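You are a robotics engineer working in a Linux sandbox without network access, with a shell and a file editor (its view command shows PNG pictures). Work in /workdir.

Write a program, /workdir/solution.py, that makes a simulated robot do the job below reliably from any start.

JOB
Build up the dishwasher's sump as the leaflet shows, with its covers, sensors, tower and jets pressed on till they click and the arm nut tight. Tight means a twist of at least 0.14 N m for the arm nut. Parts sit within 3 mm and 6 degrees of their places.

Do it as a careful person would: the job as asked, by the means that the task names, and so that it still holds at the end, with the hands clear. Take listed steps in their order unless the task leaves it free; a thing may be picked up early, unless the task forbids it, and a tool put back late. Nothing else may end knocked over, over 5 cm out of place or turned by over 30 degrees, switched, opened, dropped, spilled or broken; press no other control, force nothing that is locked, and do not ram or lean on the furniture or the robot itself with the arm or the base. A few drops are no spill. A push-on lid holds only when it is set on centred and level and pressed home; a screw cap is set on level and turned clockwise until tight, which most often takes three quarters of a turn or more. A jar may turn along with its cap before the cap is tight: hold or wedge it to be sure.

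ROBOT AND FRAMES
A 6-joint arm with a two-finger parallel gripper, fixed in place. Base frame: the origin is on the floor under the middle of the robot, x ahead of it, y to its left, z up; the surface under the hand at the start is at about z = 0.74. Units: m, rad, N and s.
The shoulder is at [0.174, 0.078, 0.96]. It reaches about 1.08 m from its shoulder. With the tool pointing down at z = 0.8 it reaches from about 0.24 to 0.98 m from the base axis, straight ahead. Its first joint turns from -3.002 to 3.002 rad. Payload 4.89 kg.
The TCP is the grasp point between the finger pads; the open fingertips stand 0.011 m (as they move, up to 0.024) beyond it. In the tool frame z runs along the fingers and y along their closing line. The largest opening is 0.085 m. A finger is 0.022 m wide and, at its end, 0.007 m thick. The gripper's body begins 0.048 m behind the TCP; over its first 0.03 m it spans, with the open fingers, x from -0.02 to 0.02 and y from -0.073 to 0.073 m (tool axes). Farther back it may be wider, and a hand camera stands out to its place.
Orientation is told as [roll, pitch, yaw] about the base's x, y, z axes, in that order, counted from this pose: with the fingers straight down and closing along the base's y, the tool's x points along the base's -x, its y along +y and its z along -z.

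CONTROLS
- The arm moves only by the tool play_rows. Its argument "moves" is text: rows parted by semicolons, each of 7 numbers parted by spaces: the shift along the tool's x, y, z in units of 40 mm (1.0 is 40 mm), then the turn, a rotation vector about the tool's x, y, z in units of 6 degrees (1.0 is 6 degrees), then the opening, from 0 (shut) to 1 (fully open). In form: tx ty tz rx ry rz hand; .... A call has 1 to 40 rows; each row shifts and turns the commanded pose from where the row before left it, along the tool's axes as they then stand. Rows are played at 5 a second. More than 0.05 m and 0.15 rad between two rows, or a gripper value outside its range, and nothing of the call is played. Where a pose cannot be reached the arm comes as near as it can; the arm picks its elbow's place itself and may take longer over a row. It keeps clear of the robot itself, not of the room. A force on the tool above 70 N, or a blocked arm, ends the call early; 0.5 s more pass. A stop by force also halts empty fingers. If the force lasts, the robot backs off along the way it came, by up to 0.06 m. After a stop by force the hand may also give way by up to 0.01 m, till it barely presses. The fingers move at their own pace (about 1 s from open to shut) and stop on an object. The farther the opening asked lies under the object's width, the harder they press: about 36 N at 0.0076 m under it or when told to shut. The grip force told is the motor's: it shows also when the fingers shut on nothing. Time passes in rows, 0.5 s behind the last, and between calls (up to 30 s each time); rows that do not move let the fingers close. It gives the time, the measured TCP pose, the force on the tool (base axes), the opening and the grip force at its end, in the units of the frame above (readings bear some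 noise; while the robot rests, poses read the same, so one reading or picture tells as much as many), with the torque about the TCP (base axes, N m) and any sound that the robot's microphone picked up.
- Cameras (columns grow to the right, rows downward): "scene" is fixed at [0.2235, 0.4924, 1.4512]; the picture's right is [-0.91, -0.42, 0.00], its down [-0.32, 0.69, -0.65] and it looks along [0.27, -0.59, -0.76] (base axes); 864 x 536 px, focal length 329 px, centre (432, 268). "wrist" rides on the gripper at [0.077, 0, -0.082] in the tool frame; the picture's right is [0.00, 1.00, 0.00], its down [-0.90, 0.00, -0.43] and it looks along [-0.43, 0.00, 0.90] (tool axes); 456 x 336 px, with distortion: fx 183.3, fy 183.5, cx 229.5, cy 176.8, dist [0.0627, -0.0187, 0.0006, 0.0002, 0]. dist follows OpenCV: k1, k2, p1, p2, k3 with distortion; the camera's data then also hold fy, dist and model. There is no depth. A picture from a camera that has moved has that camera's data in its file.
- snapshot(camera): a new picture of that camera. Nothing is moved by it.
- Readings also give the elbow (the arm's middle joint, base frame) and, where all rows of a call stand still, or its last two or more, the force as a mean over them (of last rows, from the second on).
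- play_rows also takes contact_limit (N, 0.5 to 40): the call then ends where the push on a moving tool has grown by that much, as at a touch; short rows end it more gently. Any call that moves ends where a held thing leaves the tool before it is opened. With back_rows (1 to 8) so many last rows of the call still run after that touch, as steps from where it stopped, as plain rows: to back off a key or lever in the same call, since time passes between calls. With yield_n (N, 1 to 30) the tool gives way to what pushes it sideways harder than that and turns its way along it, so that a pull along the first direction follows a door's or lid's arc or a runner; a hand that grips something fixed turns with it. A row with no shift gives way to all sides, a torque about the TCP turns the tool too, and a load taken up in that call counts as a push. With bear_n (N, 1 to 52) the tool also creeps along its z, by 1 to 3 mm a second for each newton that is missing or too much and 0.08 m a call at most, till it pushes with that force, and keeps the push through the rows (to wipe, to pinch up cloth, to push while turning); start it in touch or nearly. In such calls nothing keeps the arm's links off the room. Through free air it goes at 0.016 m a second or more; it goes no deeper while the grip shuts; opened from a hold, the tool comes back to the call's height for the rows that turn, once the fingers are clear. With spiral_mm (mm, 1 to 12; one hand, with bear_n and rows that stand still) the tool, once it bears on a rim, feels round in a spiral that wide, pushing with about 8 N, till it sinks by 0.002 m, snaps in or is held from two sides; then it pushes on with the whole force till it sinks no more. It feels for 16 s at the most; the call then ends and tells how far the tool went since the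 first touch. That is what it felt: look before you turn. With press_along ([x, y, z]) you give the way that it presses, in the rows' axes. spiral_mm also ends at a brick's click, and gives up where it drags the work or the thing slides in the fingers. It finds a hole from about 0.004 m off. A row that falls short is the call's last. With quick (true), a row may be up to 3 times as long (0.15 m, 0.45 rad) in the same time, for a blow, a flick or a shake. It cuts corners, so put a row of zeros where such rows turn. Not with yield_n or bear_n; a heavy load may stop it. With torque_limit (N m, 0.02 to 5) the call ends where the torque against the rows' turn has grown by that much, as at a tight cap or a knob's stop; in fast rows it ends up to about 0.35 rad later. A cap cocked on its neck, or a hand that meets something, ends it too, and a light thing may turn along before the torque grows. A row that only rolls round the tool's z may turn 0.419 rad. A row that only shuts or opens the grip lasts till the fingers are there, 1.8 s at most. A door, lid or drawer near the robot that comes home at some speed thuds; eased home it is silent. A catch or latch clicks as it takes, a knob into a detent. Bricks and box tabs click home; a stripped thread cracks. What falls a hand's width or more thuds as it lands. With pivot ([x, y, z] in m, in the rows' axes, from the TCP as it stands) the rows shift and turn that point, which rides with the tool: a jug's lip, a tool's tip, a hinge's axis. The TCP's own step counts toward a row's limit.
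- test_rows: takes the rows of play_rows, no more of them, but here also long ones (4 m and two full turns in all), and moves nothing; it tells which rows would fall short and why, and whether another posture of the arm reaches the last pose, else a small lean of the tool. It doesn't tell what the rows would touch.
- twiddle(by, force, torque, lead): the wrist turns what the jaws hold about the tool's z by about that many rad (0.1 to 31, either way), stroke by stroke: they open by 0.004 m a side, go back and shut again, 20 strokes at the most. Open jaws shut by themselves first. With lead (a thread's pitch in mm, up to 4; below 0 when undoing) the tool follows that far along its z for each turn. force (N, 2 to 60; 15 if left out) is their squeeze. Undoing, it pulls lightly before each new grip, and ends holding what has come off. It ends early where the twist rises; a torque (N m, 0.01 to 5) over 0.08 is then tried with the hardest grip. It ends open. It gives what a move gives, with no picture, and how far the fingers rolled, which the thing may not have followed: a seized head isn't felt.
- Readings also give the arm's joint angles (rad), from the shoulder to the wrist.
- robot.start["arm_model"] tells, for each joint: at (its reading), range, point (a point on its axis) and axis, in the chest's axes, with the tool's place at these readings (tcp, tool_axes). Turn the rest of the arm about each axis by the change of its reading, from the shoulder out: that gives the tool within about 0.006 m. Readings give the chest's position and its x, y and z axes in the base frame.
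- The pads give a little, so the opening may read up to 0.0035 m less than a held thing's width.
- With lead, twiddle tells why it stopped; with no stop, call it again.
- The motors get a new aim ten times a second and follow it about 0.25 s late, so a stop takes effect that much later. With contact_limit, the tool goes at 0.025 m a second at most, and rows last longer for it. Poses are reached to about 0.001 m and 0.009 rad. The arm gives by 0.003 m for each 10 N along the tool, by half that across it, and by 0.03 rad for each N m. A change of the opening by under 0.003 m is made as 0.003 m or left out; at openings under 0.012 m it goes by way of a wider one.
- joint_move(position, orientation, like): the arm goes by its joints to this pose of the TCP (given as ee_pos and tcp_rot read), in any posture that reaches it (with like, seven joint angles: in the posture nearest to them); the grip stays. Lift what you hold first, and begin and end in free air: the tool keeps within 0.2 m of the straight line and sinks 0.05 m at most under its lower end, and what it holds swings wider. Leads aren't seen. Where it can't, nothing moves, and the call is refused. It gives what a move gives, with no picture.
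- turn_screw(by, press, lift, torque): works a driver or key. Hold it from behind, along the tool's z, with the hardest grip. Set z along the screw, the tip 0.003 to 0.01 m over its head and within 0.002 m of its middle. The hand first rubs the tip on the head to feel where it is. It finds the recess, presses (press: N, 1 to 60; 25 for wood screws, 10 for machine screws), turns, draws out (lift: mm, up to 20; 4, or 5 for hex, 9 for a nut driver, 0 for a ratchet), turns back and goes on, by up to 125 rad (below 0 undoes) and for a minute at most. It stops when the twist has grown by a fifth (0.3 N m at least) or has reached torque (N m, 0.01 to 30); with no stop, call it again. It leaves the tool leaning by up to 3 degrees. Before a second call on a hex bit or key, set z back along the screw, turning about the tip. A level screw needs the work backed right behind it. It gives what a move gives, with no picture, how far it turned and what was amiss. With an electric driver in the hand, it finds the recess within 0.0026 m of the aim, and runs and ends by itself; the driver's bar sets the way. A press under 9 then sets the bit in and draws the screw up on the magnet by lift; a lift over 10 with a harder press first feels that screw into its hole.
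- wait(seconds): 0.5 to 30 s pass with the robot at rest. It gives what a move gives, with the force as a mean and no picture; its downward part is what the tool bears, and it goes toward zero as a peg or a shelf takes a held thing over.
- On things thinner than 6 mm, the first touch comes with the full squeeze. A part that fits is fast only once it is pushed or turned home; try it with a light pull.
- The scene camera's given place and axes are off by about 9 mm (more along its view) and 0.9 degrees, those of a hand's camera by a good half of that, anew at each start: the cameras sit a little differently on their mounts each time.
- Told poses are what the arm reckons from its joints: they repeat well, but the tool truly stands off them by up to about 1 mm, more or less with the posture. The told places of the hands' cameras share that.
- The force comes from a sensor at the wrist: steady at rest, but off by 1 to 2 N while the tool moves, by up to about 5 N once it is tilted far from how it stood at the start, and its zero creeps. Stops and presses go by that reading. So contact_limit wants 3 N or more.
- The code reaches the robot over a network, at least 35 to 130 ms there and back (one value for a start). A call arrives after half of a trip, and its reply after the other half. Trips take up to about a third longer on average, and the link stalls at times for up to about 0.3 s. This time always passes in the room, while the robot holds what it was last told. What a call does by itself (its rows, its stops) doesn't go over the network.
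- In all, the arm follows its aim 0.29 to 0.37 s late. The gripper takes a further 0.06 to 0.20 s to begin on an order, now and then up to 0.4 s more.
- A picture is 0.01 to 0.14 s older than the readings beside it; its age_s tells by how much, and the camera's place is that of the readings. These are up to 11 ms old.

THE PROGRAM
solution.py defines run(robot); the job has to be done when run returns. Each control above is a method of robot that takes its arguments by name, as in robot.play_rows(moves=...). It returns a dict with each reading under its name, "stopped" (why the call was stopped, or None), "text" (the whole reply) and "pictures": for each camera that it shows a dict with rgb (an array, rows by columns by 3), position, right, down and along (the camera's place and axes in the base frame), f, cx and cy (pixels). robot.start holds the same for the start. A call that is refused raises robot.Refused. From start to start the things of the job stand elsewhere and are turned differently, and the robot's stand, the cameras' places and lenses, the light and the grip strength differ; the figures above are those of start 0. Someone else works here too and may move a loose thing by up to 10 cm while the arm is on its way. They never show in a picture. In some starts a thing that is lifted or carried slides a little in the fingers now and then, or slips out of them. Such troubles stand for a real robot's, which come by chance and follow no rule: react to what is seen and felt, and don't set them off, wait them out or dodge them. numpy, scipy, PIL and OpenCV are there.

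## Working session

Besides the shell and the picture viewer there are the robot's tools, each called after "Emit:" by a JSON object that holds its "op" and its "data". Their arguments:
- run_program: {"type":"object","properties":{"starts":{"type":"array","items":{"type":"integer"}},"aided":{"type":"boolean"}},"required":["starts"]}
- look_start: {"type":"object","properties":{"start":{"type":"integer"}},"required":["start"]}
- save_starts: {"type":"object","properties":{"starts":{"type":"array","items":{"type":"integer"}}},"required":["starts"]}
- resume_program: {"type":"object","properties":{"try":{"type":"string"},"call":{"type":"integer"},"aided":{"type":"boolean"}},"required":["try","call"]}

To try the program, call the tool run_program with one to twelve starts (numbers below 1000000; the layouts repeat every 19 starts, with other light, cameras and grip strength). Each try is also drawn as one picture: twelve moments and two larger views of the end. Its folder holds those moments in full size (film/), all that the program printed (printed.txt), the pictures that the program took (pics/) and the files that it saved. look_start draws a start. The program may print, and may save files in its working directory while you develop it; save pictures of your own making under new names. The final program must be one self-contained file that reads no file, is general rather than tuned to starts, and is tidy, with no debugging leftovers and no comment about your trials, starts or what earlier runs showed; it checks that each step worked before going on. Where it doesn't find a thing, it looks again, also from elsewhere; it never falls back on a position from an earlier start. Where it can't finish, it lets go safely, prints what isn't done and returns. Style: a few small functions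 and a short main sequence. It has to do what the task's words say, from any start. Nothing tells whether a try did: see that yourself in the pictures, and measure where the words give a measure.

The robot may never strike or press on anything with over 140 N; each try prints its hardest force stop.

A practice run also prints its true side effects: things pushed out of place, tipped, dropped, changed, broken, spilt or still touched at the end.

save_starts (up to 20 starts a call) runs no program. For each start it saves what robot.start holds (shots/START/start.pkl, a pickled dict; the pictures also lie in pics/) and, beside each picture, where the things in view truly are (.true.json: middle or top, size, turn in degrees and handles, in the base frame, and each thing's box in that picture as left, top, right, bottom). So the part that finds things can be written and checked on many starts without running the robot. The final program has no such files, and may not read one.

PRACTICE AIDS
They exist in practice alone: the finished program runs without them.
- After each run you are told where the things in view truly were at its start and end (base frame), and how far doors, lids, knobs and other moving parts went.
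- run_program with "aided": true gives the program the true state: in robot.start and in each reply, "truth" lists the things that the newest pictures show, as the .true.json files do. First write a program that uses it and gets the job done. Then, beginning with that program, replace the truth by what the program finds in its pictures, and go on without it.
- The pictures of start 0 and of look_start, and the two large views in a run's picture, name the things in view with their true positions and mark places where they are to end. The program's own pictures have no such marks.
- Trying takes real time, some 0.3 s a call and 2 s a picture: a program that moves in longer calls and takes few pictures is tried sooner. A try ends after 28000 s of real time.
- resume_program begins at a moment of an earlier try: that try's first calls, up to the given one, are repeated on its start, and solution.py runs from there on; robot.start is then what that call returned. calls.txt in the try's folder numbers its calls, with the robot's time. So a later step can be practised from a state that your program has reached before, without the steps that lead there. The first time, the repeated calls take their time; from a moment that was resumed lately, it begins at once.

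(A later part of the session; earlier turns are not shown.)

```bash
cd /workdir; ./build.sh final; cat src/0_head.py src/3_arm.py src/5_cell.py
```

```text
1767 solution.py
"""Builds up the dishwasher sump with the wrist camera and the force sensor.

Lengths are in mm with z counted from the table top, angles in degrees. A hand pose is
(x, y, z, yaw, lean): the closing line stays level, and a positive lean raises the camera.
A sixth number, 90 or -90, rolls the hand onto its side, so that the closing line is upright.
"""
from contextlib import suppress
from dataclasses import dataclass, replace
from functools import cached_property, lru_cache
from itertools import product

import cv2
import numpy as np
from scipy.optimize import least_squares
from scipy.spatial.transform import Rotation

TABLE = np.array([0.0, 0.0, 740.0])
SHOULDER = np.array([60.0, 0.0, 220.0])
GIVE = 0.12, 0.4  # mm that the hand is told to go on into a contact for each N, sideways and downwards
FAST, SLOW = 42.0, 12.0  # mm a row
FULL_GAP, PINCH_GAP = 85.0, 41
ROW_UNITS = 40, 40, 40, 6, 6, 6, FULL_GAP
WOOD = (1.175, 1.0, 0.79)
PROBE, TOWER, SCREEN, SPRAY_ARM, NUT = "heat probe", "spray tower", "flat screen", "spray arm", "arm nut"
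JETS = "first end jet", "second end jet"
CLEAR_MATCH, POOR_MATCH = 0.55, 0.3
ASIDE = 15  # the least cost of a grip that only leads to a spot on the table
ROUND_ABOUT = [(0, 0), (1.7, 0), (-1.7, 0), (0, 1.6), (0, -1.6), (3.4, 0), (-3.4, 0), (5, 0), (-5, 0)]


class Trouble(Exception):
    """A step did not work out and may be tried anew."""


class Failure(Exception):
    """The job can't be finished."""


# ---------------------------------------------------------------- frames

def frame(x=0.0, y=0.0, z=0.0, yaw=0.0, pitch=0.0):
    c, s, k, t = np.cos(np.radians(yaw)), np.sin(np.radians(yaw)), np.cos(np.radians(pitch)), np.sin(np.radians(pitch))
    return np.array([[c * k, -s, c * t, x], [s * k, c, s * t, y], [-t, 0, k, z], [0, 0, 0, 1]])


def rolled(angle):
    return frame(yaw=-90) @ frame(pitch=angle) @ frame(yaw=90)


def hand_frame(pose):
    tool = frame(*pose[:5]) @ np.diag([-1.0, 1.0, -1.0, 1.0])
    return tool if len(pose) == 5 else tool @ rolled(-pose[5])


def pose_of(tool):
    """The hand pose of a tool frame."""
    yaw = np.degrees(np.arctan2(-tool[0, 1], tool[1, 1]))
    return np.array([*tool[:3, 3], yaw, np.degrees(np.arctan2(tool[2, 0], -tool[2, 2]))])


def carry(place, points):
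    return points @ place[:3, :3].T + place[:3, 3]


def heading(place):
    return np.degrees(np.arctan2(-place[0, 1], place[1, 1]))


def wrap(angle, period=360.0):
    return (angle + period / 2) % period - period / 2


def apart(pose, other):
    return np.abs(np.append(pose[:3] - other[:3], wrap(pose[3:] - other[3:])))


def raised(pose, z):
    return np.array([*pose[:2], z, *pose[3:]])


# ---------------------------------------------------------------- arm

def posture(pose):
    """How far the arm is stretched (1 is the most that is used), its first and last joint, and its wrist's housings."""
    tool = hand_frame(pose)
    along = tool[:3, 2]
    wrist = tool[:3, 3] - 242 * along - SHOULDER
    first = np.arctan2(wrist[1], wrist[0]) - np.arcsin(134 / np.hypot(*wrist[:2]))
    side = np.array([-np.sin(first), np.cos(first), 0])
    out = np.array([-along[2] * side[1], along[2] * side[0], along[0] * side[1] - along[1] * side[0]])
    out = out / np.linalg.norm(out) if len(pose) == 5 else np.array([0, 0, -1.0])
    last = np.arctan2(out @ tool[:3, 1], -out @ tool[:3, 0])
    housings = np.array([wrist, wrist - 100 * out, wrist - 100 * out - 134 * side])
    return np.linalg.norm(housings[2]) / 803, np.degrees(first), np.degrees(last), housings + SHOULDER


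def fifth_joint(pose):
    return 90.0 if len(pose) == 5 else wrap(pose[3] + pose[5] - posture(pose)[1] - 90)


def reachable(pose):
    stretch, _, last, _ = posture(pose)
    return stretch <= 1 and abs(last) <= 166 and (len(pose) == 5 or 25 < abs(fifth_joint(pose)) < 145)


def within_reach(pose):
    """The pose, drawn towards the robot as far as the arm needs it."""
    pose = np.array(pose, float)
    while posture(pose)[0] > 1.005:
        pose[:2] *= 0.997
    return pose


class Arm:
    def __init__(self, robot):
        self.robot = robot
        self.opening, self.clicked, self.popped = FULL_GAP, False, False
        self.read(robot.start)
        self.aim, self.unloaded = self.tool, self.force

    def read(self, reply):
        self.tool = np.eye(4)
        self.tool[:3, :3] = Rotation.from_euler("xyz", reply["tcp_rot"]).as_matrix() * (-1, 1, -1)
        self.tool[:3, 3] = np.array(reply["ee_pos"]) * 1000 - TABLE
        self.pose = pose_of(self.tool)
        self.gap = reply["finger_gap"] * 1000
        self.force = np.array(reply["force"])
        self.joints = np.degrees(reply["joint angles"])
        self.stopped = reply["stopped"]
        heard = reply["text"].partition("heard")[2]
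        self.popped |= "pop" in heard
        self.clicked = "snap" in heard or "click" in heard or self.clicked and "pop" not in heard

    def play(self, rows, **options):
        """Plays rows of (shift in mm, turn in degrees, opening in mm); tells whether all were played."""
        gripping = self.gap > self.opening + 1.5
        for batch in (np.array(rows[i:i + 40], float) for i in range(0, len(rows), 40)):
            moves = ";".join(" ".join(f"{value:.5f}" for value in row) for row in batch / ROW_UNITS)
            self.read(self.robot.play_rows(moves=moves, **options))
            for row in batch:
                self.aim = self.aim @ nudged(np.eye(4), row[:6])
            if self.stopped or "bear_n" in options:
                self.aim = self.tool
            if gripping and self.stopped and "left the tool" in self.stopped:
                raise Trouble("it slipped out of the fingers")
            if self.stopped:
                return False
        return True

    def rows_through(self, legs):
        """Rows along straight legs (pose, mm a row), turning the way that the last joint allows."""
        rows, tool, start, roll = [], self.aim, pose_of(self.aim), self.joints[0] - self.joints[-1]
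        for pose, step in legs:
            _, first, last, _ = posture(pose)
            way = pose - start
            way[3] = first - last - roll + wrap(way[3] - (first - last - roll))
            count = int(max(1, np.ceil(np.linalg.norm(way[:3]) / step), np.ceil(np.hypot(*way[3:]) / 8.2)))
            for i in range(1, count + 1):
                between = hand_frame(within_reach(start + way * i / count))
                rows.append([*change_between(tool, between), self.opening])
                tool = between
            start, roll = pose, first - last
        return rows

    def move(self, *legs):
        """Moves through free air and comes to rest. The aim is drawn towards the readings, which wander round it."""
        while not self.play(self.rows_through(legs) + [self.row()]):
            if "left the tool" not in self.stopped:
                raise Trouble(f"a move ended early: {self.stopped}")
        self.aim = self.aim @ nudged(np.eye(4), 0.3 * change_between(self.aim, self.tool))
        self.unloaded = self.force

    def swing(self, pose):
        """Goes by the joints to the pose, or just under it. On its side, the hand keeps its wrist's housings on top."""
        _, first, last, _ = posture(pose)
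        second, third = self.joints[[1, 3]]
        like = np.radians([first, second, 0, third, second + third - 90 * (len(pose) > 5), fifth_joint(pose), last])
        turn = Rotation.from_matrix(hand_frame(pose)[:3, :3] * (-1, 1, -1)).as_euler("xyz").tolist()
        for drop in range(0, 45, 5):
            tool = hand_frame(raised(pose, pose[2] - drop))
            position = ((tool[:3, 3] + TABLE) / 1000).tolist()
            with suppress(self.robot.Refused):
                self.read(self.robot.joint_move(position=position, orientation=turn, like=like.tolist()))
                print("  swung", drop, self.joints.round(), change_between(tool, self.tool).round(1))  # dev
                self.aim = tool
                return
        raise Trouble("the arm finds no way to turn the hand over")

    def glide(self, pose, step, **options):
        """Goes straight to a pose that is turned as the hand is; tells whether it got there."""
        way = change_between(self.aim, hand_frame(pose))
        count = int(np.linalg.norm(way[:3]) / step) + 1
        return self.play([[*way / count, self.opening]] * count + [self.row()], **options)

    def row(self, shift=(0, 0, 0), roll=0.0):
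        return [*shift @ self.tool[:3, :3], 0, 0, roll, self.opening]

    def centre_over(self, pose):
        """Takes out the millimetre by which a move may have missed the pose."""
        for _ in range(5):
            miss = pose[:2] - self.pose[:2]
            print("  miss", miss.round(1))  # dev
            if np.hypot(*miss) < 0.4 or self.popped or self.clicked:
                break
            self.play([self.row((*0.8 * miss, 0)), self.row()])

    def feel_down(self, pose, force=5.0):
        """Goes straight over the pose and slowly down to it; tells whether it touched something on the way."""
        legs = [(raised(pose, max(self.pose[2] - 1, pose[2])), 4), (pose, 4)]
        touched = not self.play(self.rows_through(legs), contact_limit=force)
        if touched and "row's line" in self.stopped:
            self.aim = hand_frame(raised(pose, self.pose[2]))
        return touched

    def load(self):
        return self.force - self.unloaded

    def sink(self, depth):
        """The shift that goes this much deeper into a contact without the arm's give pushing it outwards."""
        return -depth * np.array([*0.06 * self.pose[:2] / np.hypot(*self.pose[:2]), 1])

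    def bear(self, push):
        """Takes one step towards pressing straight down with that force."""
        load = self.load()
        shift = load * (GIVE[0], GIVE[0], 0) + self.sink(min(push - load[2], 13) * GIVE[1])
        return self.play([self.row(shift / 3)] * 3)

    def creep(self, push):
        """Goes down in small steps until it bears with about that small force."""
        for _ in range(9):
            if self.load()[2] < push - 1.2:
                self.bear(push)

    def press(self, push):
        """Presses down until that force is reached or something clicks, then eases off."""
        for _ in range(7):
            if self.clicked or self.load()[2] > push - 3 or not self.bear(push):
                break
        self.ease()

    def ease(self):
        if np.linalg.norm(self.load()) > 5:
            self.bear(2)

    def grip(self, opening):
        self.opening = float(np.clip(opening, 0, FULL_GAP))
        self.play([self.row()])


# ---------------------------------------------------------------- the work place

class Cell:
    """The arm, its camera and what is known of the things on the table."""

    def __init__(self, robot):
        self.robot, self.arm = robot, Arm(robot)
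        self.mount, self.gain = np.zeros(6), np.ones(3)
        self.sump, self.parts = sump(), parts()
        self.trays, self.fixtures, self.leaflet, self.held = [], [], None, None
        self.skew = 0.0  # of the spray arm against the sump

    def standing(self, but=None):
        """All that stands on the table at a known place."""
        return [thing for thing in [self.sump, *self.trays, *self.fixtures, *self.parts]
                if thing.place is not None and thing not in (but, self.held)]

    def ground(self):
        return [self.sump, *self.trays, *(part for part in self.parts if part.fitted)]

    def seat_of(self, part, turn=0.0):
        return self.sump.place @ frame(yaw=self.skew * (part.name in JETS)) @ frame(*part.seat, turn)

    def look(self):
        picture = self.robot.snapshot(camera="wrist")["pictures"]["wrist"]
        return View(picture, self.arm.tool, self.arm.gap, self.mount, self.gain)

    def part(self, name):
        return next(part for part in self.parts if part.name == name)

    def safe_height(self, pose):
        """The height at which the hand and its load pass over all that stands on the way to the pose."""
        arm, load, way = self.arm, self.held, np.linspace(self.arm.pose, pose, 25)
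        balls = np.vstack([hand_balls(round(gap))[::2] for gap in (arm.gap, arm.opening)]
                          + ([level(carry(load.grip.hold, load.shape.corners), 0)] if load else []))
        points = np.array([carry(hand_frame((0, 0, 0, 0, lean)), balls[:, :3]) for lean in way[::6, 4]])
        sweep, drop = np.hypot(points[..., 0], points[..., 1]) + balls[:, 3] + 40, balls[:, 3] - points[..., 2]
        height = 32 + drop.max()
        for thing in self.standing():
            corners = carry(thing.place, thing.shape.corners)
            centre = corners.mean(0)[:2]
            away = np.hypot(*(way[:, :2] - centre).T).min() - np.hypot(*(corners[:, :2] - centre).T).max()
            height = max(height, corners[:, 2].max() + drop[sweep > away].max(initial=-np.inf))
        return height + 12

    def travel(self, pose):
        """Goes to the pose over all that stands by the way; with a load it stays that high above it."""
        arm, height = self.arm, self.safe_height(pose)
        if not self.held and apart(pose, arm.pose)[[0, 1, 3, 4]].max() < 4:
            return arm.move((pose, SLOW))
        legs = [(raised(arm.pose, min(height, arm.pose[2] + 24)), SLOW), (raised(arm.pose, height), FAST)]
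        legs = legs * int(arm.pose[2] < height) + [(raised(pose, max(height, pose[2])), FAST)]
        arm.move(*legs, *[(pose, SLOW)] * int(pose[2] < height and not self.held))

    def look_at(self, x, y, yaw, back):
        """A picture with the fingers pointing at this place from so far, leaning as far as the reach asks."""
        self.arm.opening = FULL_GAP
        poses = [np.array([*carry(frame(x, y, 0, yaw, -lean), np.array([0, 0, back])), yaw, -lean])
                 for lean in range(0, 31, 5)]
        self.travel(next(filter(reachable, poses), within_reach(poses[-1])))
        return self.look()

    def box(self):
        """The corners of the stretch of table where parts may be."""
        middles = np.array([tray.place[:2, 3] for tray in self.trays])
        return np.array([middles.min(0) - (280, 320), middles.max(0) + (175, 320)])

    def identify(self, views, part, box, least=POOR_MATCH):
        """Gives the part the place in the box that looks most like it; tells whether there is one."""
        others = [thing for thing in self.standing(part) if thing in self.parts]
        fits = [(score, place) for score, place in search(views, part, box, self.ground(), others)
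                if score > least and distance([self.leaflet], middle(part, place) + (0, 0, 20)) > 0]
        part.place = fits[0][1] if fits else None
        print("  identify", part.name, [(round(s, 2), p[:3, 3].round().tolist(), round(tilt(p))) for s, p in fits])  # dev
        return bool(fits)


def find_sump(views, thing, near):
    guesses = product((-70, 0, 70), (-70, 0, 70), range(0, 360, 6))
    best = best_of(scan(views, thing, frame(near[0] + x, near[1] + y, 0, yaw), 39, 3) for x, y, yaw in guesses)[1]
    return refine(views, thing.shape, best, SLIDE_AND_TURN)


def find_trays(cell):
    """Finds both trays from high up; returns the pictures."""
    views = []
    for x, y in ((600, 220), (560, 0), (560, 440), (450, 220)):
        cell.arm.move((np.array([x, y, 360, 0, -12.0]), FAST))
        views.append(cell.look())
        table = np.median(views[0].rgb[10:150].reshape(-1, 3), 0) / WOOD
        views[-1].balance(table.mean() / table)
        cell.trays = []
        for _ in range(2):
            fits = search(views, tray(), np.array([(350, -550), (1100, 950)]), [], cell.trays)
            if fits and fits[0][0] > POOR_MATCH:
                cell.trays.append(replace(tray(), place=fits[0][1]))
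        if len(cell.trays) == 2:
            return views
    raise Trouble("the trays were not found")


def calibrate_on_sump(cell, guess):
    """Fits the camera's mount and white balance to the sump, from four sides; tells whether the sump was there."""
    views = []
    for x, y, yaw in ((0, 10, 90), (20, 70, 0), (20, -70, 0), (0, -10, -90)):
        cell.arm.move((np.array([guess[0, 3] + x, guess[1, 3] + y, 140, yaw, 0]), FAST))
        views.append(cell.look())
    cell.sump.place, cell.mount = calibrate(views, cell.sump, guess)
    deck = carry(cell.sump.place, level(np.array(list(product(range(-90, 70, 8), (-52, 48, 55, 80)))), 20))
    grey = np.median(np.vstack([sample(view.rgb, view.project(deck))[view.shows(deck)] for view in views]), 0)
    cell.gain = grey.mean() / grey
    print("  calibrated", cell.mount.round(2), cell.sump.place[:2, 3].round(1), heading(cell.sump.place).round(1), [round(agreement([v], cell.sump.shape, cell.sump.place)[0], 2) for v in views])  # dev
    return min(agreement([view], cell.sump.shape, cell.sump.place)[0] for view in views) > 0.25


def tray_views(cell):
    views, between = [], np.mean([tray.place[:2, 3] for tray in cell.trays], 0)
    for tray in sorted(cell.trays, key=lambda tray: -tray.place[1, 3]):
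        x, y = tray.place[:2, 3]
        out = np.sign(y - between[1])
        views += [cell.look_at(x + dx, y + out * dy, 0, 165) for dx, dy in ((-60, -60), (40, 20), (-40, 170))]
    return views


def place_fixtures(cell, views):
    """Finds which tray has the sockets, and which way round; the other one has the rails."""
    sockets, rails = cell.fixtures = holders(), rack()
    ways = [(turned(one.place, yaw), turned(other.place, yaw + round(heading(one.place) - heading(other.place), -1)))
            for one, other in (cell.trays, cell.trays[::-1]) for yaw in (0, 180)]
    sockets.place, rails.place = max(ways, key=lambda places: agreement(views, sockets.shape, places[0])[0])


def survey(cell):
    """Finds the trays, the sump, the leaflet and the loose parts."""
    for _ in range(3):
        views = find_trays(cell)
        between = np.mean([tray.place[:2, 3] for tray in cell.trays], 0)
        if calibrate_on_sump(cell, find_sump(views, cell.sump, between - (30, 0))):
            break
    else:
        raise Trouble("the sump was not found")
    wall = Shape([(0, 310, 0, 50, 0, 50, abs(cell.trays[0].place[1, 3] - between[1]))])
    cell.leaflet = Thing("leaflet", wall, place=frame(between[0] + 172, between[1], 0, 0, 15))
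    views = tray_views(cell)
    for tray in cell.trays:
        tray.place = refine(views, tray.shape, scan(views, tray, tray.place, 20, 2)[1], SLIDE_AND_TURN)
    place_fixtures(cell, views)
    print("  trays", [(t.place[:2, 3].round(1).tolist(), round(heading(t.place), 1)) for t in [*cell.trays, *cell.fixtures]])  # dev
    identify_all(cell, views)


def identify_all(cell, views):
    """Places first the parts that are plain to see, the large before the small, and then the rest."""
    for least, part in product((0.45, POOR_MATCH), sorted(cell.parts, key=lambda part: -part.shape.radius)):
        if part.place is None:
            cell.identify(views, part, cell.box(), least)
```

```bash
cd /workdir; cat src/6_steps.py
```

```text
# ---------------------------------------------------------------- taking a part

def hunt(cell, part, near):
    """Looks for a part that is not where it was: first round that point, if there is one, then all over the table."""
    box = cell.box()
    if len(near):
        views = [cell.look_at(near[0] - 40, near[1] + y, 0, 170) for y in (-50, 50)]
        if cell.identify(views, part, np.clip(np.add.outer((-170, 170), near), *box), POOR_MATCH + 0.05):
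            return
    stops = product(box[0, 0] + np.array([110, 290]), np.linspace(*box[:, 1] + (130, -130), 5))
    views = [cell.look_at(x, y, 0, 190) for x, y in stops]
    if not cell.identify(views, part, box):
        part.astray = tuple(near if len(near) else box.mean(0))
        raise Trouble("it is nowhere to be seen")


def spots_for(cell, part, pitch=0.0):
    """The roomiest places near the part, on the bare table in front of the trays, with its axis at that pitch."""
    (front, right), (_, left) = cell.box()
    things, places = cell.standing(part), []
    for x, y in product((front + 40, front), np.arange(right + 240, left - 240, 50)):
        turns = [centred(part, frame(yaw=yaw, pitch=pitch), np.array([x, y, 0])) for yaw in range(0, 360, 45)]
        turns = [frame(z=-carry(turn, part.shape.corners)[:, 2].min()) @ turn for turn in turns
                 if not part.wide or abs(turn[0, 0]) < 0.1]
        rim = carry(turns[0], part.shape.corners)
        room = min(thing.shape.distance(carry(np.linalg.inv(thing.place), rim)).min() for thing in things)
        places.append((np.hypot(*middle(part)[:2] - (x, y)) + 50 * max(45 - room, 0), turns))
    return [turn for _, turns in sorted(places, key=lambda found: found[0])[:2] for turn in turns]


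def goals_for(cell, part):
    """Where the part may go next, as (cost, place, home): its seat, or else a spot where it comes to lie better."""
    goals = [(0, cell.seat_of(part, turn), True) for turn in range(0, 360, part.period or 15)]
    righting = min(0.7 * np.degrees(np.arctan2(part.shape.prisms[0, 2], part.shape.middle[2])), 60)
    pitches = [(ASIDE + 15, pitch) for pitch, _ in part.shape.rests() if pitch < 120] + [(ASIDE + 8, righting)]
    fallen = tilt(part.place) > 20 and not part.wide
    pitches = [(ASIDE, 0)] + [(cost, sign * pitch) for cost, pitch in pitches for sign in (1, -1) if fallen]
    return goals + [(cost, place, False) for cost, pitch in pitches for place in spots_for(cell, part, pitch)]


def plan(cell, part, avoid):
    return choose_grip(part, cell.arm, cell.standing(part) + [cell.leaflet], goals_for(cell, part), avoid)


def mistaken(cell, views, part, score):
    """Whether a loose look-alike fits the part's place better; if so, the two change places."""
    for other in cell.parts:
        alike = other.colour == part.colour and other.shape is not part.shape
        if alike and not (other.fitted or other.wide or part.wide):
            rival, place = best_fit(views, other, frame(*middle(part)), cell.ground(), 8)
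            if rival > max(score + 0.04, 0.45):
                print("  mistaken", part.name, other.name, round(score, 2), round(rival, 2))  # dev
                part.place, other.place, part.astray = other.place, place, ()
                return True
    return False


def look_closely(cell, part):
    """Corrects the places of the part and its neighbours from above; tells whether it was still where it had been."""
    arm, near = cell.arm, middle(part)
    views, guess = [cell.look()], frame(*near, np.degrees(np.arctan2(*part.place[1::-1, 0])))
    fits = best_fit(views, part, guess, cell.ground(), 12, enough=0.7), snug(views, part, [part.place], [], 4)
    score, place = best_of(fits)
    if part.astray or score > POOR_MATCH and tilt(place) > 20:
        hover(cell, part, for_viewing(np.array([*near, arm.pose[3] - 70 * np.sign(arm.pose[3] + 0.1), 0])))
        views.append(cell.look())
        score, place = best_fit(views, part, guess, cell.ground(), 12, enough=0.7)
    if part.name == PROBE and 70 < tilt(place) < 110:
        place = right_way_round(views, part, place)
    print("  close", part.name, round(score, 2), place[:3, 3].round(1), round(heading(place), 1), round(tilt(place)), "shift", (middle(part, place) - middle(part)).round(1))  # dev
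    part.place, part.astray = place, part.astray and tuple(near[:2])
    if mistaken(cell, views, part, score):
        return False
    doubtful = score < POOR_MATCH + 0.15 * bool(part.astray)
    if doubtful and not cell.identify(views, part, np.clip([near[:2] - 130, near[:2] + 130], *cell.box())):
        hunt(cell, part, near[:2])
        return False
    for other in cell.standing(part):
        if other.seat and not other.fitted and np.linalg.norm(middle(other) - near) < 70:
            better = refine(views, other.shape, other.place, SLIDE)
            other.place = better if match(views, other, better) > CLEAR_MATCH else other.place
    return np.linalg.norm(middle(part) - near) < 3.5


def for_viewing(pose):
    """The pose with the camera no lower than the reach asks."""
    poses = [np.array([*pose[:4], lean]) for lean in np.linspace(max(pose[4], 0), pose[4], 5)]
    return next(filter(reachable, poses), pose)


def clear_above(cell, part, pose):
    """The pose, raised till the fingers can open and shut freely over the part."""
    pose = raised(pose, top_of(part) + 35 + 0.1 * abs(pose[4]))
    while min(clearance(cell.standing(), pose, gap) for gap in (20, 45, 65, 85)) < 5:
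        pose[2] += 4
    return pose


def hover(cell, part, pose):
    pose = clear_above(cell, part, pose)
    if apart(pose, cell.arm.pose).max() > 4:
        cell.travel(pose)


def approach(cell, part, avoid):
    """Hovers over the part until it is seen lying still under the hand; returns the grip for it."""
    for attempt in range(9):
        if part.place is None or attempt == 5:
            hunt(cell, part, part.astray if attempt < 5 else ())
        grip = plan(cell, part, avoid) if tilt(part.place) < 20 else None
        cell.arm.opening = max(grip.opening, 45) if grip else FULL_GAP
        hover(cell, part, for_viewing(grip.pose if grip else np.array([*middle(part), 35, 0])))
        if look_closely(cell, part):
            grip = plan(cell, part, avoid)
            if not grip:
                raise Trouble("the hand has no room to take it")
            hover(cell, part, grip.pose)
            return grip
    raise Trouble("it does not stay where it was seen")


def holds(arm, part):
    return -4.2 < arm.gap - part.grip.width < 2.5


def squeeze(arm, part):
    arm.grip(part.grip.width - (12 if part.clicks or part.name == NUT or part.wide else 6))


def take(cell, part, grip):
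    arm, part.grip = cell.arm, grip
    if arm.opening != grip.opening:
        arm.grip(grip.opening)
    for force in (6, 8):
        if not arm.feel_down(grip.pose, force) or arm.pose[2] < grip.pose[2] + 2:
            break
    else:
        raise Trouble("the fingers met something on the way down")
    squeeze(arm, part)
    if not holds(arm, part):
        raise Trouble("the fingers did not get hold of it")
    cell.held = part
    grip.hold[:3, 3] += (grip.pose[:3] - arm.pose[:3]) @ arm.tool[:3, :3] * (1, 0, 1)


def let_go(cell, part):
    """Opens the fingers a little and draws them up off the part."""
    arm = cell.arm
    part.place, cell.held = arm.tool @ part.grip.hold, None
    arm.ease()
    arm.grip(part.grip.width + 7)
    arm.move((clear_above(cell, part, arm.pose), SLOW))


# ---------------------------------------------------------------- fitting a part

def assembly(cell):
    """The shape of the sump with all that is on it."""
    prisms, holes = [cell.sump.shape.prisms], [cell.sump.shape.holes]
    for part in cell.parts:
        if part.fitted:
            x, y, z = part.seat
            prisms.append(part.shape.prisms + (z, z, 0, x, y, 0, 0, 0))
            holes.append(part.shape.holes + (z, z, 0, x, y, 0, 0, 0))
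    return Shape(np.vstack(prisms), np.vstack(holes))


def refit_sump(cell, view):
    """Corrects the place of the sump and of all on it; returns the change."""
    built = replace(cell.sump, shape=assembly(cell))
    place = refine([view], built.shape, scan([view], built, built.place, 4, 1)[1], SLIDE_AND_TURN)
    score = agreement([view], built.shape, place)[0]
    print("  sump", round(score, 2), (place[:2, 3] - built.place[:2, 3]).round(1), round(heading(place) - heading(built.place), 2))  # dev
    if score < 0.22:
        moved = find_sump([view], built, place[:2, 3])
        place = moved if agreement([view], built.shape, moved)[0] > score else place
    change = place @ np.linalg.inv(built.place)
    for thing in [cell.sump] + [part for part in cell.parts if part.fitted]:
        thing.place = change @ thing.place
    return change


def check_hold(cell, view):
    """Sees whether the part is still in the fingers, and how far it has slid down in them."""
    arm, part = cell.arm, cell.held
    if not holds(arm, part):
        raise Trouble("it slipped out of the fingers")
    place = arm.tool @ part.grip.hold
    seen = scan([view], part, frame(z=-7) @ place, 8, 1, np.eye(3)[2:])[1]
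    if agreement([view], part.shape, seen)[0] > agreement([view], part.shape, place)[0] + 0.1:
        part.grip.sag = max(place[2, 3] - seen[2, 3], 0)
    print("  hold", part.name, round(agreement([view], part.shape, place)[0], 2), round(agreement([view], part.shape, seen)[0], 2), round(place[2, 3] - seen[2, 3]), round(part.grip.sag))  # dev
    view.cover(carry(frame(z=-part.grip.sag) @ place, part.shape.corners))


def bring_over_seat(cell, part, goal):
    """Carries the part over its seat and finds that anew; returns the seat's place."""
    for _ in range(3):
        cell.travel(for_viewing(pose_of(goal @ np.linalg.inv(part.grip.hold))))
        view, before = cell.look(), goal
        check_hold(cell, view)
        goal = refit_sump(cell, view) @ goal
        if part.name in JETS:
            refit_spray_arm(cell, view)
            goal[:2, 3] = cell.seat_of(part)[:2, 3]
        if np.linalg.norm(goal[:3, 3] - before[:3, 3]) < 6:
            return goal
    raise Trouble("the sump does not stay where it was seen")


def lower(cell, part, goal):
    """Lowers the held part onto the goal by touch, trying round about where it catches on a rim."""
    arm = cell.arm
    pose, guided = pose_of(goal @ np.linalg.inv(part.grip.hold)), part.entry - goal[2, 3]
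    if abs(pose[4] - arm.pose[4]) > 3:
        cell.travel(pose)
    bottom = pose[2] + (-3 if part.clicks else 0.7)
    pose[2] += part.grip.sag
    height = pose[2] + guided + 5
    for shift in ROUND_ABOUT:
        aim = np.array([*carry(frame(*pose[:4]), np.array([*shift, 0])), *pose[3:]])
        arm.move(*[(raised(arm.pose, height), SLOW)] * int(arm.pose[2] < height), (raised(aim, height), SLOW))
        for force in (5, 8, 12):
            touched = arm.feel_down(raised(aim, bottom), force)
            print("  lowered", part.name, shift, force, round(arm.pose[2] - pose[2], 1))  # dev
            if not touched or arm.pose[2] < pose[2] + 2.2:
                break
        if part.clicks and arm.pose[2] < pose[2] + guided - 1:
            arm.press(25)
        if part.clicks and arm.clicked or arm.pose[2] < pose[2] + np.clip(guided - 3, 7, 11.5):
            return
        height = arm.pose[2] + 3.5
    raise Trouble("it does not go down into its place")


def perch(cell, part, goal):
    """Eases the held part onto its stud so lightly that the tower under it stays latched."""
    arm, pose = cell.arm, pose_of(frame(*part.bias) @ goal @ np.linalg.inv(part.grip.hold))
    arm.move((raised(pose, pose[2] + part.grip.sag + 13), SLOW))
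    arm.move((raised(pose, pose[2] + part.grip.sag + (2 if part.name == NUT else 4)), 2))
    arm.centre_over(pose)


def point_at(cell, things, point, height):
    """Brings the shut fingers so high over the point, turned clear of the things; returns the pose that touches it."""
    arm = cell.arm
    turns = product((0, -12), wrap(arm.pose[3] + np.arange(0, 360, 15)))
    poses = [np.array([*point + (0, 0, finger_reach(0)), yaw, lean]) for lean, yaw in turns]
    pose = min(filter(reachable, poses),
               key=lambda pose: tightness(clearance(things, pose, 0)) + apart(pose, arm.pose)[3] / 200 - pose[4])
    arm.opening, arm.clicked = 0, False
    cell.travel(raised(pose, pose[2] + height))
    return pose


def push_home(cell, part):
    """Presses on the top of the part, or of what is on it, with the shut fingers; tells whether it clicked."""
    arm, nut = cell.arm, cell.part(NUT)
    cap = nut if part.name == TOWER and nut.fitted else part
    pose = point_at(cell, cell.standing(cap), np.array([*cap.place[:2, 3], top_of(cap)]), 14)
    arm.feel_down(raised(pose, pose[2] - 4))
    if arm.pose[2] > pose[2] - 3.5:
        arm.press(53)
    print("  pushed", part.name, round(arm.pose[2] - pose[2], 1), arm.clicked)  # dev
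    arm.move((clear_above(cell, cap, pose), SLOW))
    return arm.clicked


def pat_level(cell, screen):
    """Pats down that end of the screen which may hang on the tower; tells whether it then lies at its height."""
    arm = cell.arm
    pose = point_at(cell, cell.standing(screen), carry(screen.place, np.array([73, 0, 2])), 45)
    for force in (4, 6, 9, 12):
        arm.feel_down(raised(pose, pose[2] - 1), force)
        height = arm.pose[2] - pose[2]
        print("  patted", force, round(height, 1), arm.load().round(1), round(clearance(cell.standing(screen), pose, 0), 1))  # dev
        if height < 1.5:
            break
    arm.move((clear_above(cell, cell.part(TOWER), pose), 2 * SLOW))
    return height < 2


def mend(cell):
    """Presses home again what was heard to pop off: the tower first, then the parts nearest to the hand."""
    arm = cell.arm
    for _ in range(3):
        if arm.popped:
            suspects = [part for part in cell.parts if part.fitted and part.clicks and part.name not in JETS]
            suspects.sort(key=lambda part: np.linalg.norm(middle(part) - arm.pose[:3]) * (part.name != TOWER))
            arm.popped = False
            any(push_home(cell, part) for part in suspects[:1 if cell.part(TOWER).fitted else 2])


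def stalls(arm):
    """Turns the nut on under a firm push; tells whether it stops the hand with well over the twist that is asked."""
    for limit in (0.22, 0.26):
        for push in (15, 28, 41, 47):
            arm.bear(push)
        turned_on = arm.play([arm.row(roll=8)] * 5, bear_n=48, torque_limit=limit)
        print("  X tight", limit, turned_on, arm.load().round(1), arm.popped)  # dev
        if turned_on or "torque" not in arm.stopped:
            arm.bear(20)
            arm.ease()
            return False
    return True


def tighten(cell):
    """Spins the nut tight under the fingertips, as a grip would lever the tower off. One that slides on is loose."""
    arm, nut = cell.arm, cell.part(NUT)
    reach, push, sunk = finger_reach(12) + nut.shape.height, 6, np.inf
    pose = np.array([*nut.place[:2, 3], nut.place[2, 3] + reach + 15, 0, 0])
    pose[3], arm.opening = posture(pose)[1] + 160, 12
    cell.travel(pose)
    for _ in range(18):
        arm.move((raised(pose, nut.place[2, 3] + reach + 2.5), 3))
        arm.creep(4)
        run_down = sunk < 0.6 and nut.place[2, 3] < 113
        tight = run_down and stalls(arm)
        if not run_down:
            arm.play([arm.row(roll=23)] * 13, bear_n=push)
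        sunk = nut.place[2, 3] + reach - arm.pose[2]
        nut.place[2, 3] -= sunk
        nut.fitted, push = sunk < 4.5, min(push + 3 * (sunk < 0.6), 20)
        print("  X spin", round(nut.place[2, 3], 1), arm.load().round(1), push, arm.popped)  # dev
        if tight or not nut.fitted:
            nut.place[2, 3] = max(nut.place[2, 3], 110)
            return arm.move((clear_above(cell, nut, arm.pose), SLOW))
        arm.play([arm.row((0, 0, 5)), arm.row()] + [arm.row(roll=-23)] * int((arm.joints[-1] + 165) // 23))
    raise Failure("the nut does not come tight")


def refit_spray_arm(cell, view):
    """Sees how far the spray arm is turned against the sump, and takes the jets on it along."""
    spinner = cell.part(SPRAY_ARM)
    turns = np.arange(-90, 90, 1.5)
    tries = {turn: scan([view], spinner, cell.seat_of(spinner, cell.skew + turn), 2, 1) for turn in turns}
    likeliest = max(tries, key=lambda turn: tries[turn][0] - 0.045 * (abs(turn) > 6))
    place = refine([view], spinner.shape, tries[likeliest][1], SLIDE_AND_TURN)
    cell.skew += wrap(heading(place) - heading(cell.sump.place) - cell.skew, 180)
    print("  skew", round(cell.skew, 2), round(agreement([view], spinner.shape, place)[0], 2), (place[:2, 3] - cell.sump.place[:2, 3]).round(1))  # dev
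    spinner.place = cell.seat_of(spinner, cell.skew)
    for jet in cell.parts:
        if jet.name in JETS and jet.place is not None and jet.place[2, 3] > 100 and jet is not cell.held:
            jet.place = cell.seat_of(jet)


def astride(cell, skew, z, turn):
    """The hand's pose astride that blade of the spray arm which has free room below it."""
    place = cell.sump.place @ frame(yaw=wrap(skew, 180)) @ frame(90, 0, z)
    return np.array([*place[:3, 3], wrap(heading(place) + turn), 0])


def turn_spray_arm(cell, goal):
    """Leads the spray arm round to that turn against the sump, with the fingers loosely round a blade."""
    arm, aim, ends = cell.arm, goal, (cell.skew, goal)
    turn = min((0, 180), key=lambda turn: max(abs(posture(astride(cell, skew, 113, turn))[2]) for skew in ends))
    for attempt in range(5):
        arm.opening = 50
        cell.travel(astride(cell, cell.skew, 170, turn))
        view = cell.look()
        refit_sump(cell, view)
        refit_spray_arm(cell, view)
        off = wrap(cell.skew - goal, 180)
        if abs(off) < 1 + 0.2 * attempt:
            return
        aim -= 0.7 * off * (attempt > 0 and abs(off) < 3)
        path = np.linspace(wrap(cell.skew, 180), aim, 8)
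        arm.move((astride(cell, path[0], 150, turn), FAST), (astride(cell, path[0], 135, turn), SLOW))
        if not arm.feel_down(astride(cell, path[0], 116, turn), 4):
            arm.grip(33)
            arm.move(*[(astride(cell, skew, 116, turn), 5) for skew in path[1:]])
            arm.grip(28)
            arm.grip(45)
            cell.skew += goal - path[0]
        arm.move((raised(arm.pose, 160), 2 * SLOW))
    raise Trouble("the spray arm does not stay as it is turned")


def backed(pose, way):
    return np.array([*carry(hand_frame(pose), np.array([0, 0, -way])), *pose[3:]])


def pinch_plan(cell, jet):
    """A turn of the spray arm, and a pose of the hand on its side with the jet and the blade between the pads."""
    things = [thing for thing in cell.standing(jet) if thing.name not in (SPRAY_ARM, *JETS) or not thing.fitted]
    now = wrap(cell.skew, 180)

    def crowding(skew, slant, roll):
        tip = cell.sump.place @ frame(yaw=cell.skew + skew - now) @ frame(*jet.seat)
        inward = heading(tip) + 180 * (jet.seat[0] > 0)
        pose = backed(np.array([*tip[:2, 3], 108, wrap(inward + slant - roll), 0, roll]), 10)
        way = [pose, backed(pose, 25), *(raised(backed(pose, 50), z) for z in (108, 140, 200, 260, 380))]
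        if not all(map(reachable, way)):
            return np.inf, None
        room = min(clearance(things + [cell.leaflet], step, PINCH_GAP) for step in way)
        return tightness(room - 3) + abs(fifth_joint(pose) + 70) / 100, (skew, pose)

    options = product((now, *range(-80, 81, 20)), range(-90, 91, 10), (90, -90))
    cost, found = cheapest([(2 * (skew != now) + abs(skew) / 40, skew, *rest) for skew, *rest in options], crowding)
    if cost > 40:
        raise Trouble("the hand has no room to squeeze it on")
    return found


def pinch_home(cell, jet):
    """Squeezes the jet onto its stud, as a push from above would lever the tower off; tells whether it clicked."""
    arm = cell.arm
    for _ in range(4):
        skew, pose = pinch_plan(cell, jet)
        if abs(wrap(skew - cell.skew, 180)) < 2:
            break
        turn_spray_arm(cell, skew)
    else:
        raise Trouble("the spray arm does not stay as it is turned")
    ready, upright = backed(pose, 50), within_reach([*pose[:2], 380, 0, 0])
    arm.opening, arm.clicked = PINCH_GAP, False
    cell.travel(upright)
    arm.swing(raised(ready, 380))
    if arm.glide(raised(ready, 150), FAST) and arm.glide(ready, SLOW) and arm.glide(pose, 5, contact_limit=4):
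        cell.look()  # dev
        zero = arm.force  # dev
        arm.play([[0] * 6 + [gap] for gap in (36, 32, 29, 26, 22, 15, 0, 0, 0)])
        print("X pinch", pose.round(), arm.clicked, arm.popped, round(arm.gap, 1), (arm.force - zero).round(1), round(arm.tool[2, 3], 1))  # dev
        cell.look()  # dev
        arm.grip(PINCH_GAP)
    arm.glide(ready, SLOW)
    arm.glide(raised(ready, 380), FAST)
    arm.swing(upright)
    return arm.clicked


def sits_right(cell, part):
    """Looks whether the part is in its seat and turned the right way."""
    view, fits = cell.look(), []
    seat = min((cell.seat_of(part, turn) for turn in range(0, 360, part.period or 360)),
               key=lambda seat: abs(wrap(heading(seat) - heading(part.place))))
    for span, penalty in ((1, 0), (10, 0.12)):
        tries = [scan([view], part, turned(seat, yaw), span, 1) for yaw in (range(-15, 16, 3) if part.period else [0])]
        place = refine([view], part.shape, best_of(tries)[1], SLIDE_AND_TURN if part.period else SLIDE)
        fits.append((agreement([view], part.shape, place)[0] - penalty, change_between(seat, place), penalty))
    score, off, wide = best_of(fits)
    print("  seated", part.name, round(score, 2), off[[0, 1, 5]].round(1), wide)  # dev
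    there = score > 0.1 and np.hypot(*off[:2]) < (2.4 if wide else 2.9)
    part.place = turned(seat, off[5]) if there else seat @ nudged(np.eye(4), off)
    return there and (abs(off[5]) < 3.5 or part.name == SPRAY_ARM)


def fit(cell, part, goal):
    """Sets the held part into its seat and makes it fast there."""
    arm = cell.arm
    goal = bring_over_seat(cell, part, goal)
    arm.clicked = False
    (perch if part.name in (NUT, *JETS) else lower)(cell, part, goal)
    let_go(cell, part)
    part.place = goal
    if part.clicks and arm.clicked and not arm.popped:
        part.fitted = True
    else:
        settle(cell, part)


def settle(cell, part):
    """Counts the part as fitted if it is seen in its seat and, where it has to, clicks home there."""
    if not cell.arm.clicked and cell.part(TOWER).fitted and part.name != NUT:
        mend(cell)
    if not sits_right(cell, part):
        away = (part.place - cell.seat_of(part))[:2, 3]
        part.bias = tuple(0.7 * np.array(part.bias) - 0.6 * away / max(np.hypot(*away), 1))
        raise Trouble("it does not sit right")
    if part.clicks and not (pinch_home if part.name in JETS else push_home)(cell, part):
        raise Trouble("it does not click home")
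    if part.name == SCREEN and not pat_level(cell, part):
        raise Trouble("it does not lie level")
    part.fitted = True


def set_aside(cell, part, goal):
    """Sets the held part down on the table, where it may tip or roll into a new rest."""
    arm, pose = cell.arm, pose_of(goal @ np.linalg.inv(part.grip.hold))
    cell.travel(pose)
    arm.move((raised(pose, min(pose[2] + 35, arm.pose[2])), SLOW))
    arm.feel_down(raised(pose, pose[2] - 2), 4)
    let_go(cell, part)
    part.place, part.astray = goal, tuple(middle(part, goal)[:2])


def recover(cell):
    """Gets the hand free and empty after a step that failed."""
    arm, part = cell.arm, cell.held
    arm.ease()
    if part and holds(arm, part):
        part.place = arm.tool @ part.grip.hold
        spot = min(spots_for(cell, part), key=lambda spot: abs(heading(spot @ np.linalg.inv(part.grip.hold))))
        return set_aside(cell, part, spot if part.grip.home else part.grip.goal)
    if part:
        part.place, part.astray, cell.held = None, tuple(arm.pose[:2]), None
    arm.grip(max(arm.opening, arm.gap + 6))
    arm.move((raised(arm.pose, arm.pose[2] + 30), SLOW))


def install(cell, part):
    """Takes the part and fits it, trying anew after whatever goes wrong."""
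    avoid, upset = [], False
    for _ in range(12):
        grip = None
        try:
            if upset:
                recover(cell)
            upset = False
            grip = approach(cell, part, avoid)
            print("  grip", part.name, grip.pose.round(1), grip.opening, grip.home, pose_of(grip.goal @ np.linalg.inv(grip.hold)).round(), grip.hold[:3, 3].round(1), round(tilt(grip.goal)))  # dev
            take(cell, part, grip)
            avoid, grip = [], None
            (fit if part.grip.home else set_aside)(cell, part, part.grip.goal)
        except Trouble as trouble:
            print(f"{part.name}: {trouble}")
            avoid += [grip.pose[3]] if grip else []
            upset, part.astray = True, part.astray if part.place is None else tuple(middle(part)[:2])
        if part.fitted and part.name == NUT:
            persist(cell, tighten)
        if part.fitted:
            return persist(cell, mend)
    raise Failure(f"the {part.name} could not be fitted")


def square_up(cell):
    """Turns the spray arm as the leaflet shows it."""
    turn_spray_arm(cell, 0)
    mend(cell)


def persist(cell, step):
    for _ in range(3):
        try:
            return step(cell)
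        except Trouble as trouble:
            print(f"{step.__name__}: {trouble}")
            recover(cell)
    raise Failure(f"the step {step.__name__} did not work out")


def run(robot):
    cell = Cell(robot)
    try:
        persist(cell, survey)
        for part in cell.parts:
            install(cell, part)
            if part.name in (NUT, JETS[-1]):
                persist(cell, square_up)
        print("The sump is built up.")
    except (Trouble, Failure, robot.Refused) as trouble:
        loose = ", ".join(part.name for part in cell.parts if not part.fitted)
        print(f"Stopped: {trouble}. Not fitted: {loose or 'none'}.")
    with suppress(Trouble, robot.Refused):
        recover(cell)
        cell.arm.move((raised(cell.arm.pose, max(cell.arm.pose[2], 230)), 2 * SLOW))
```

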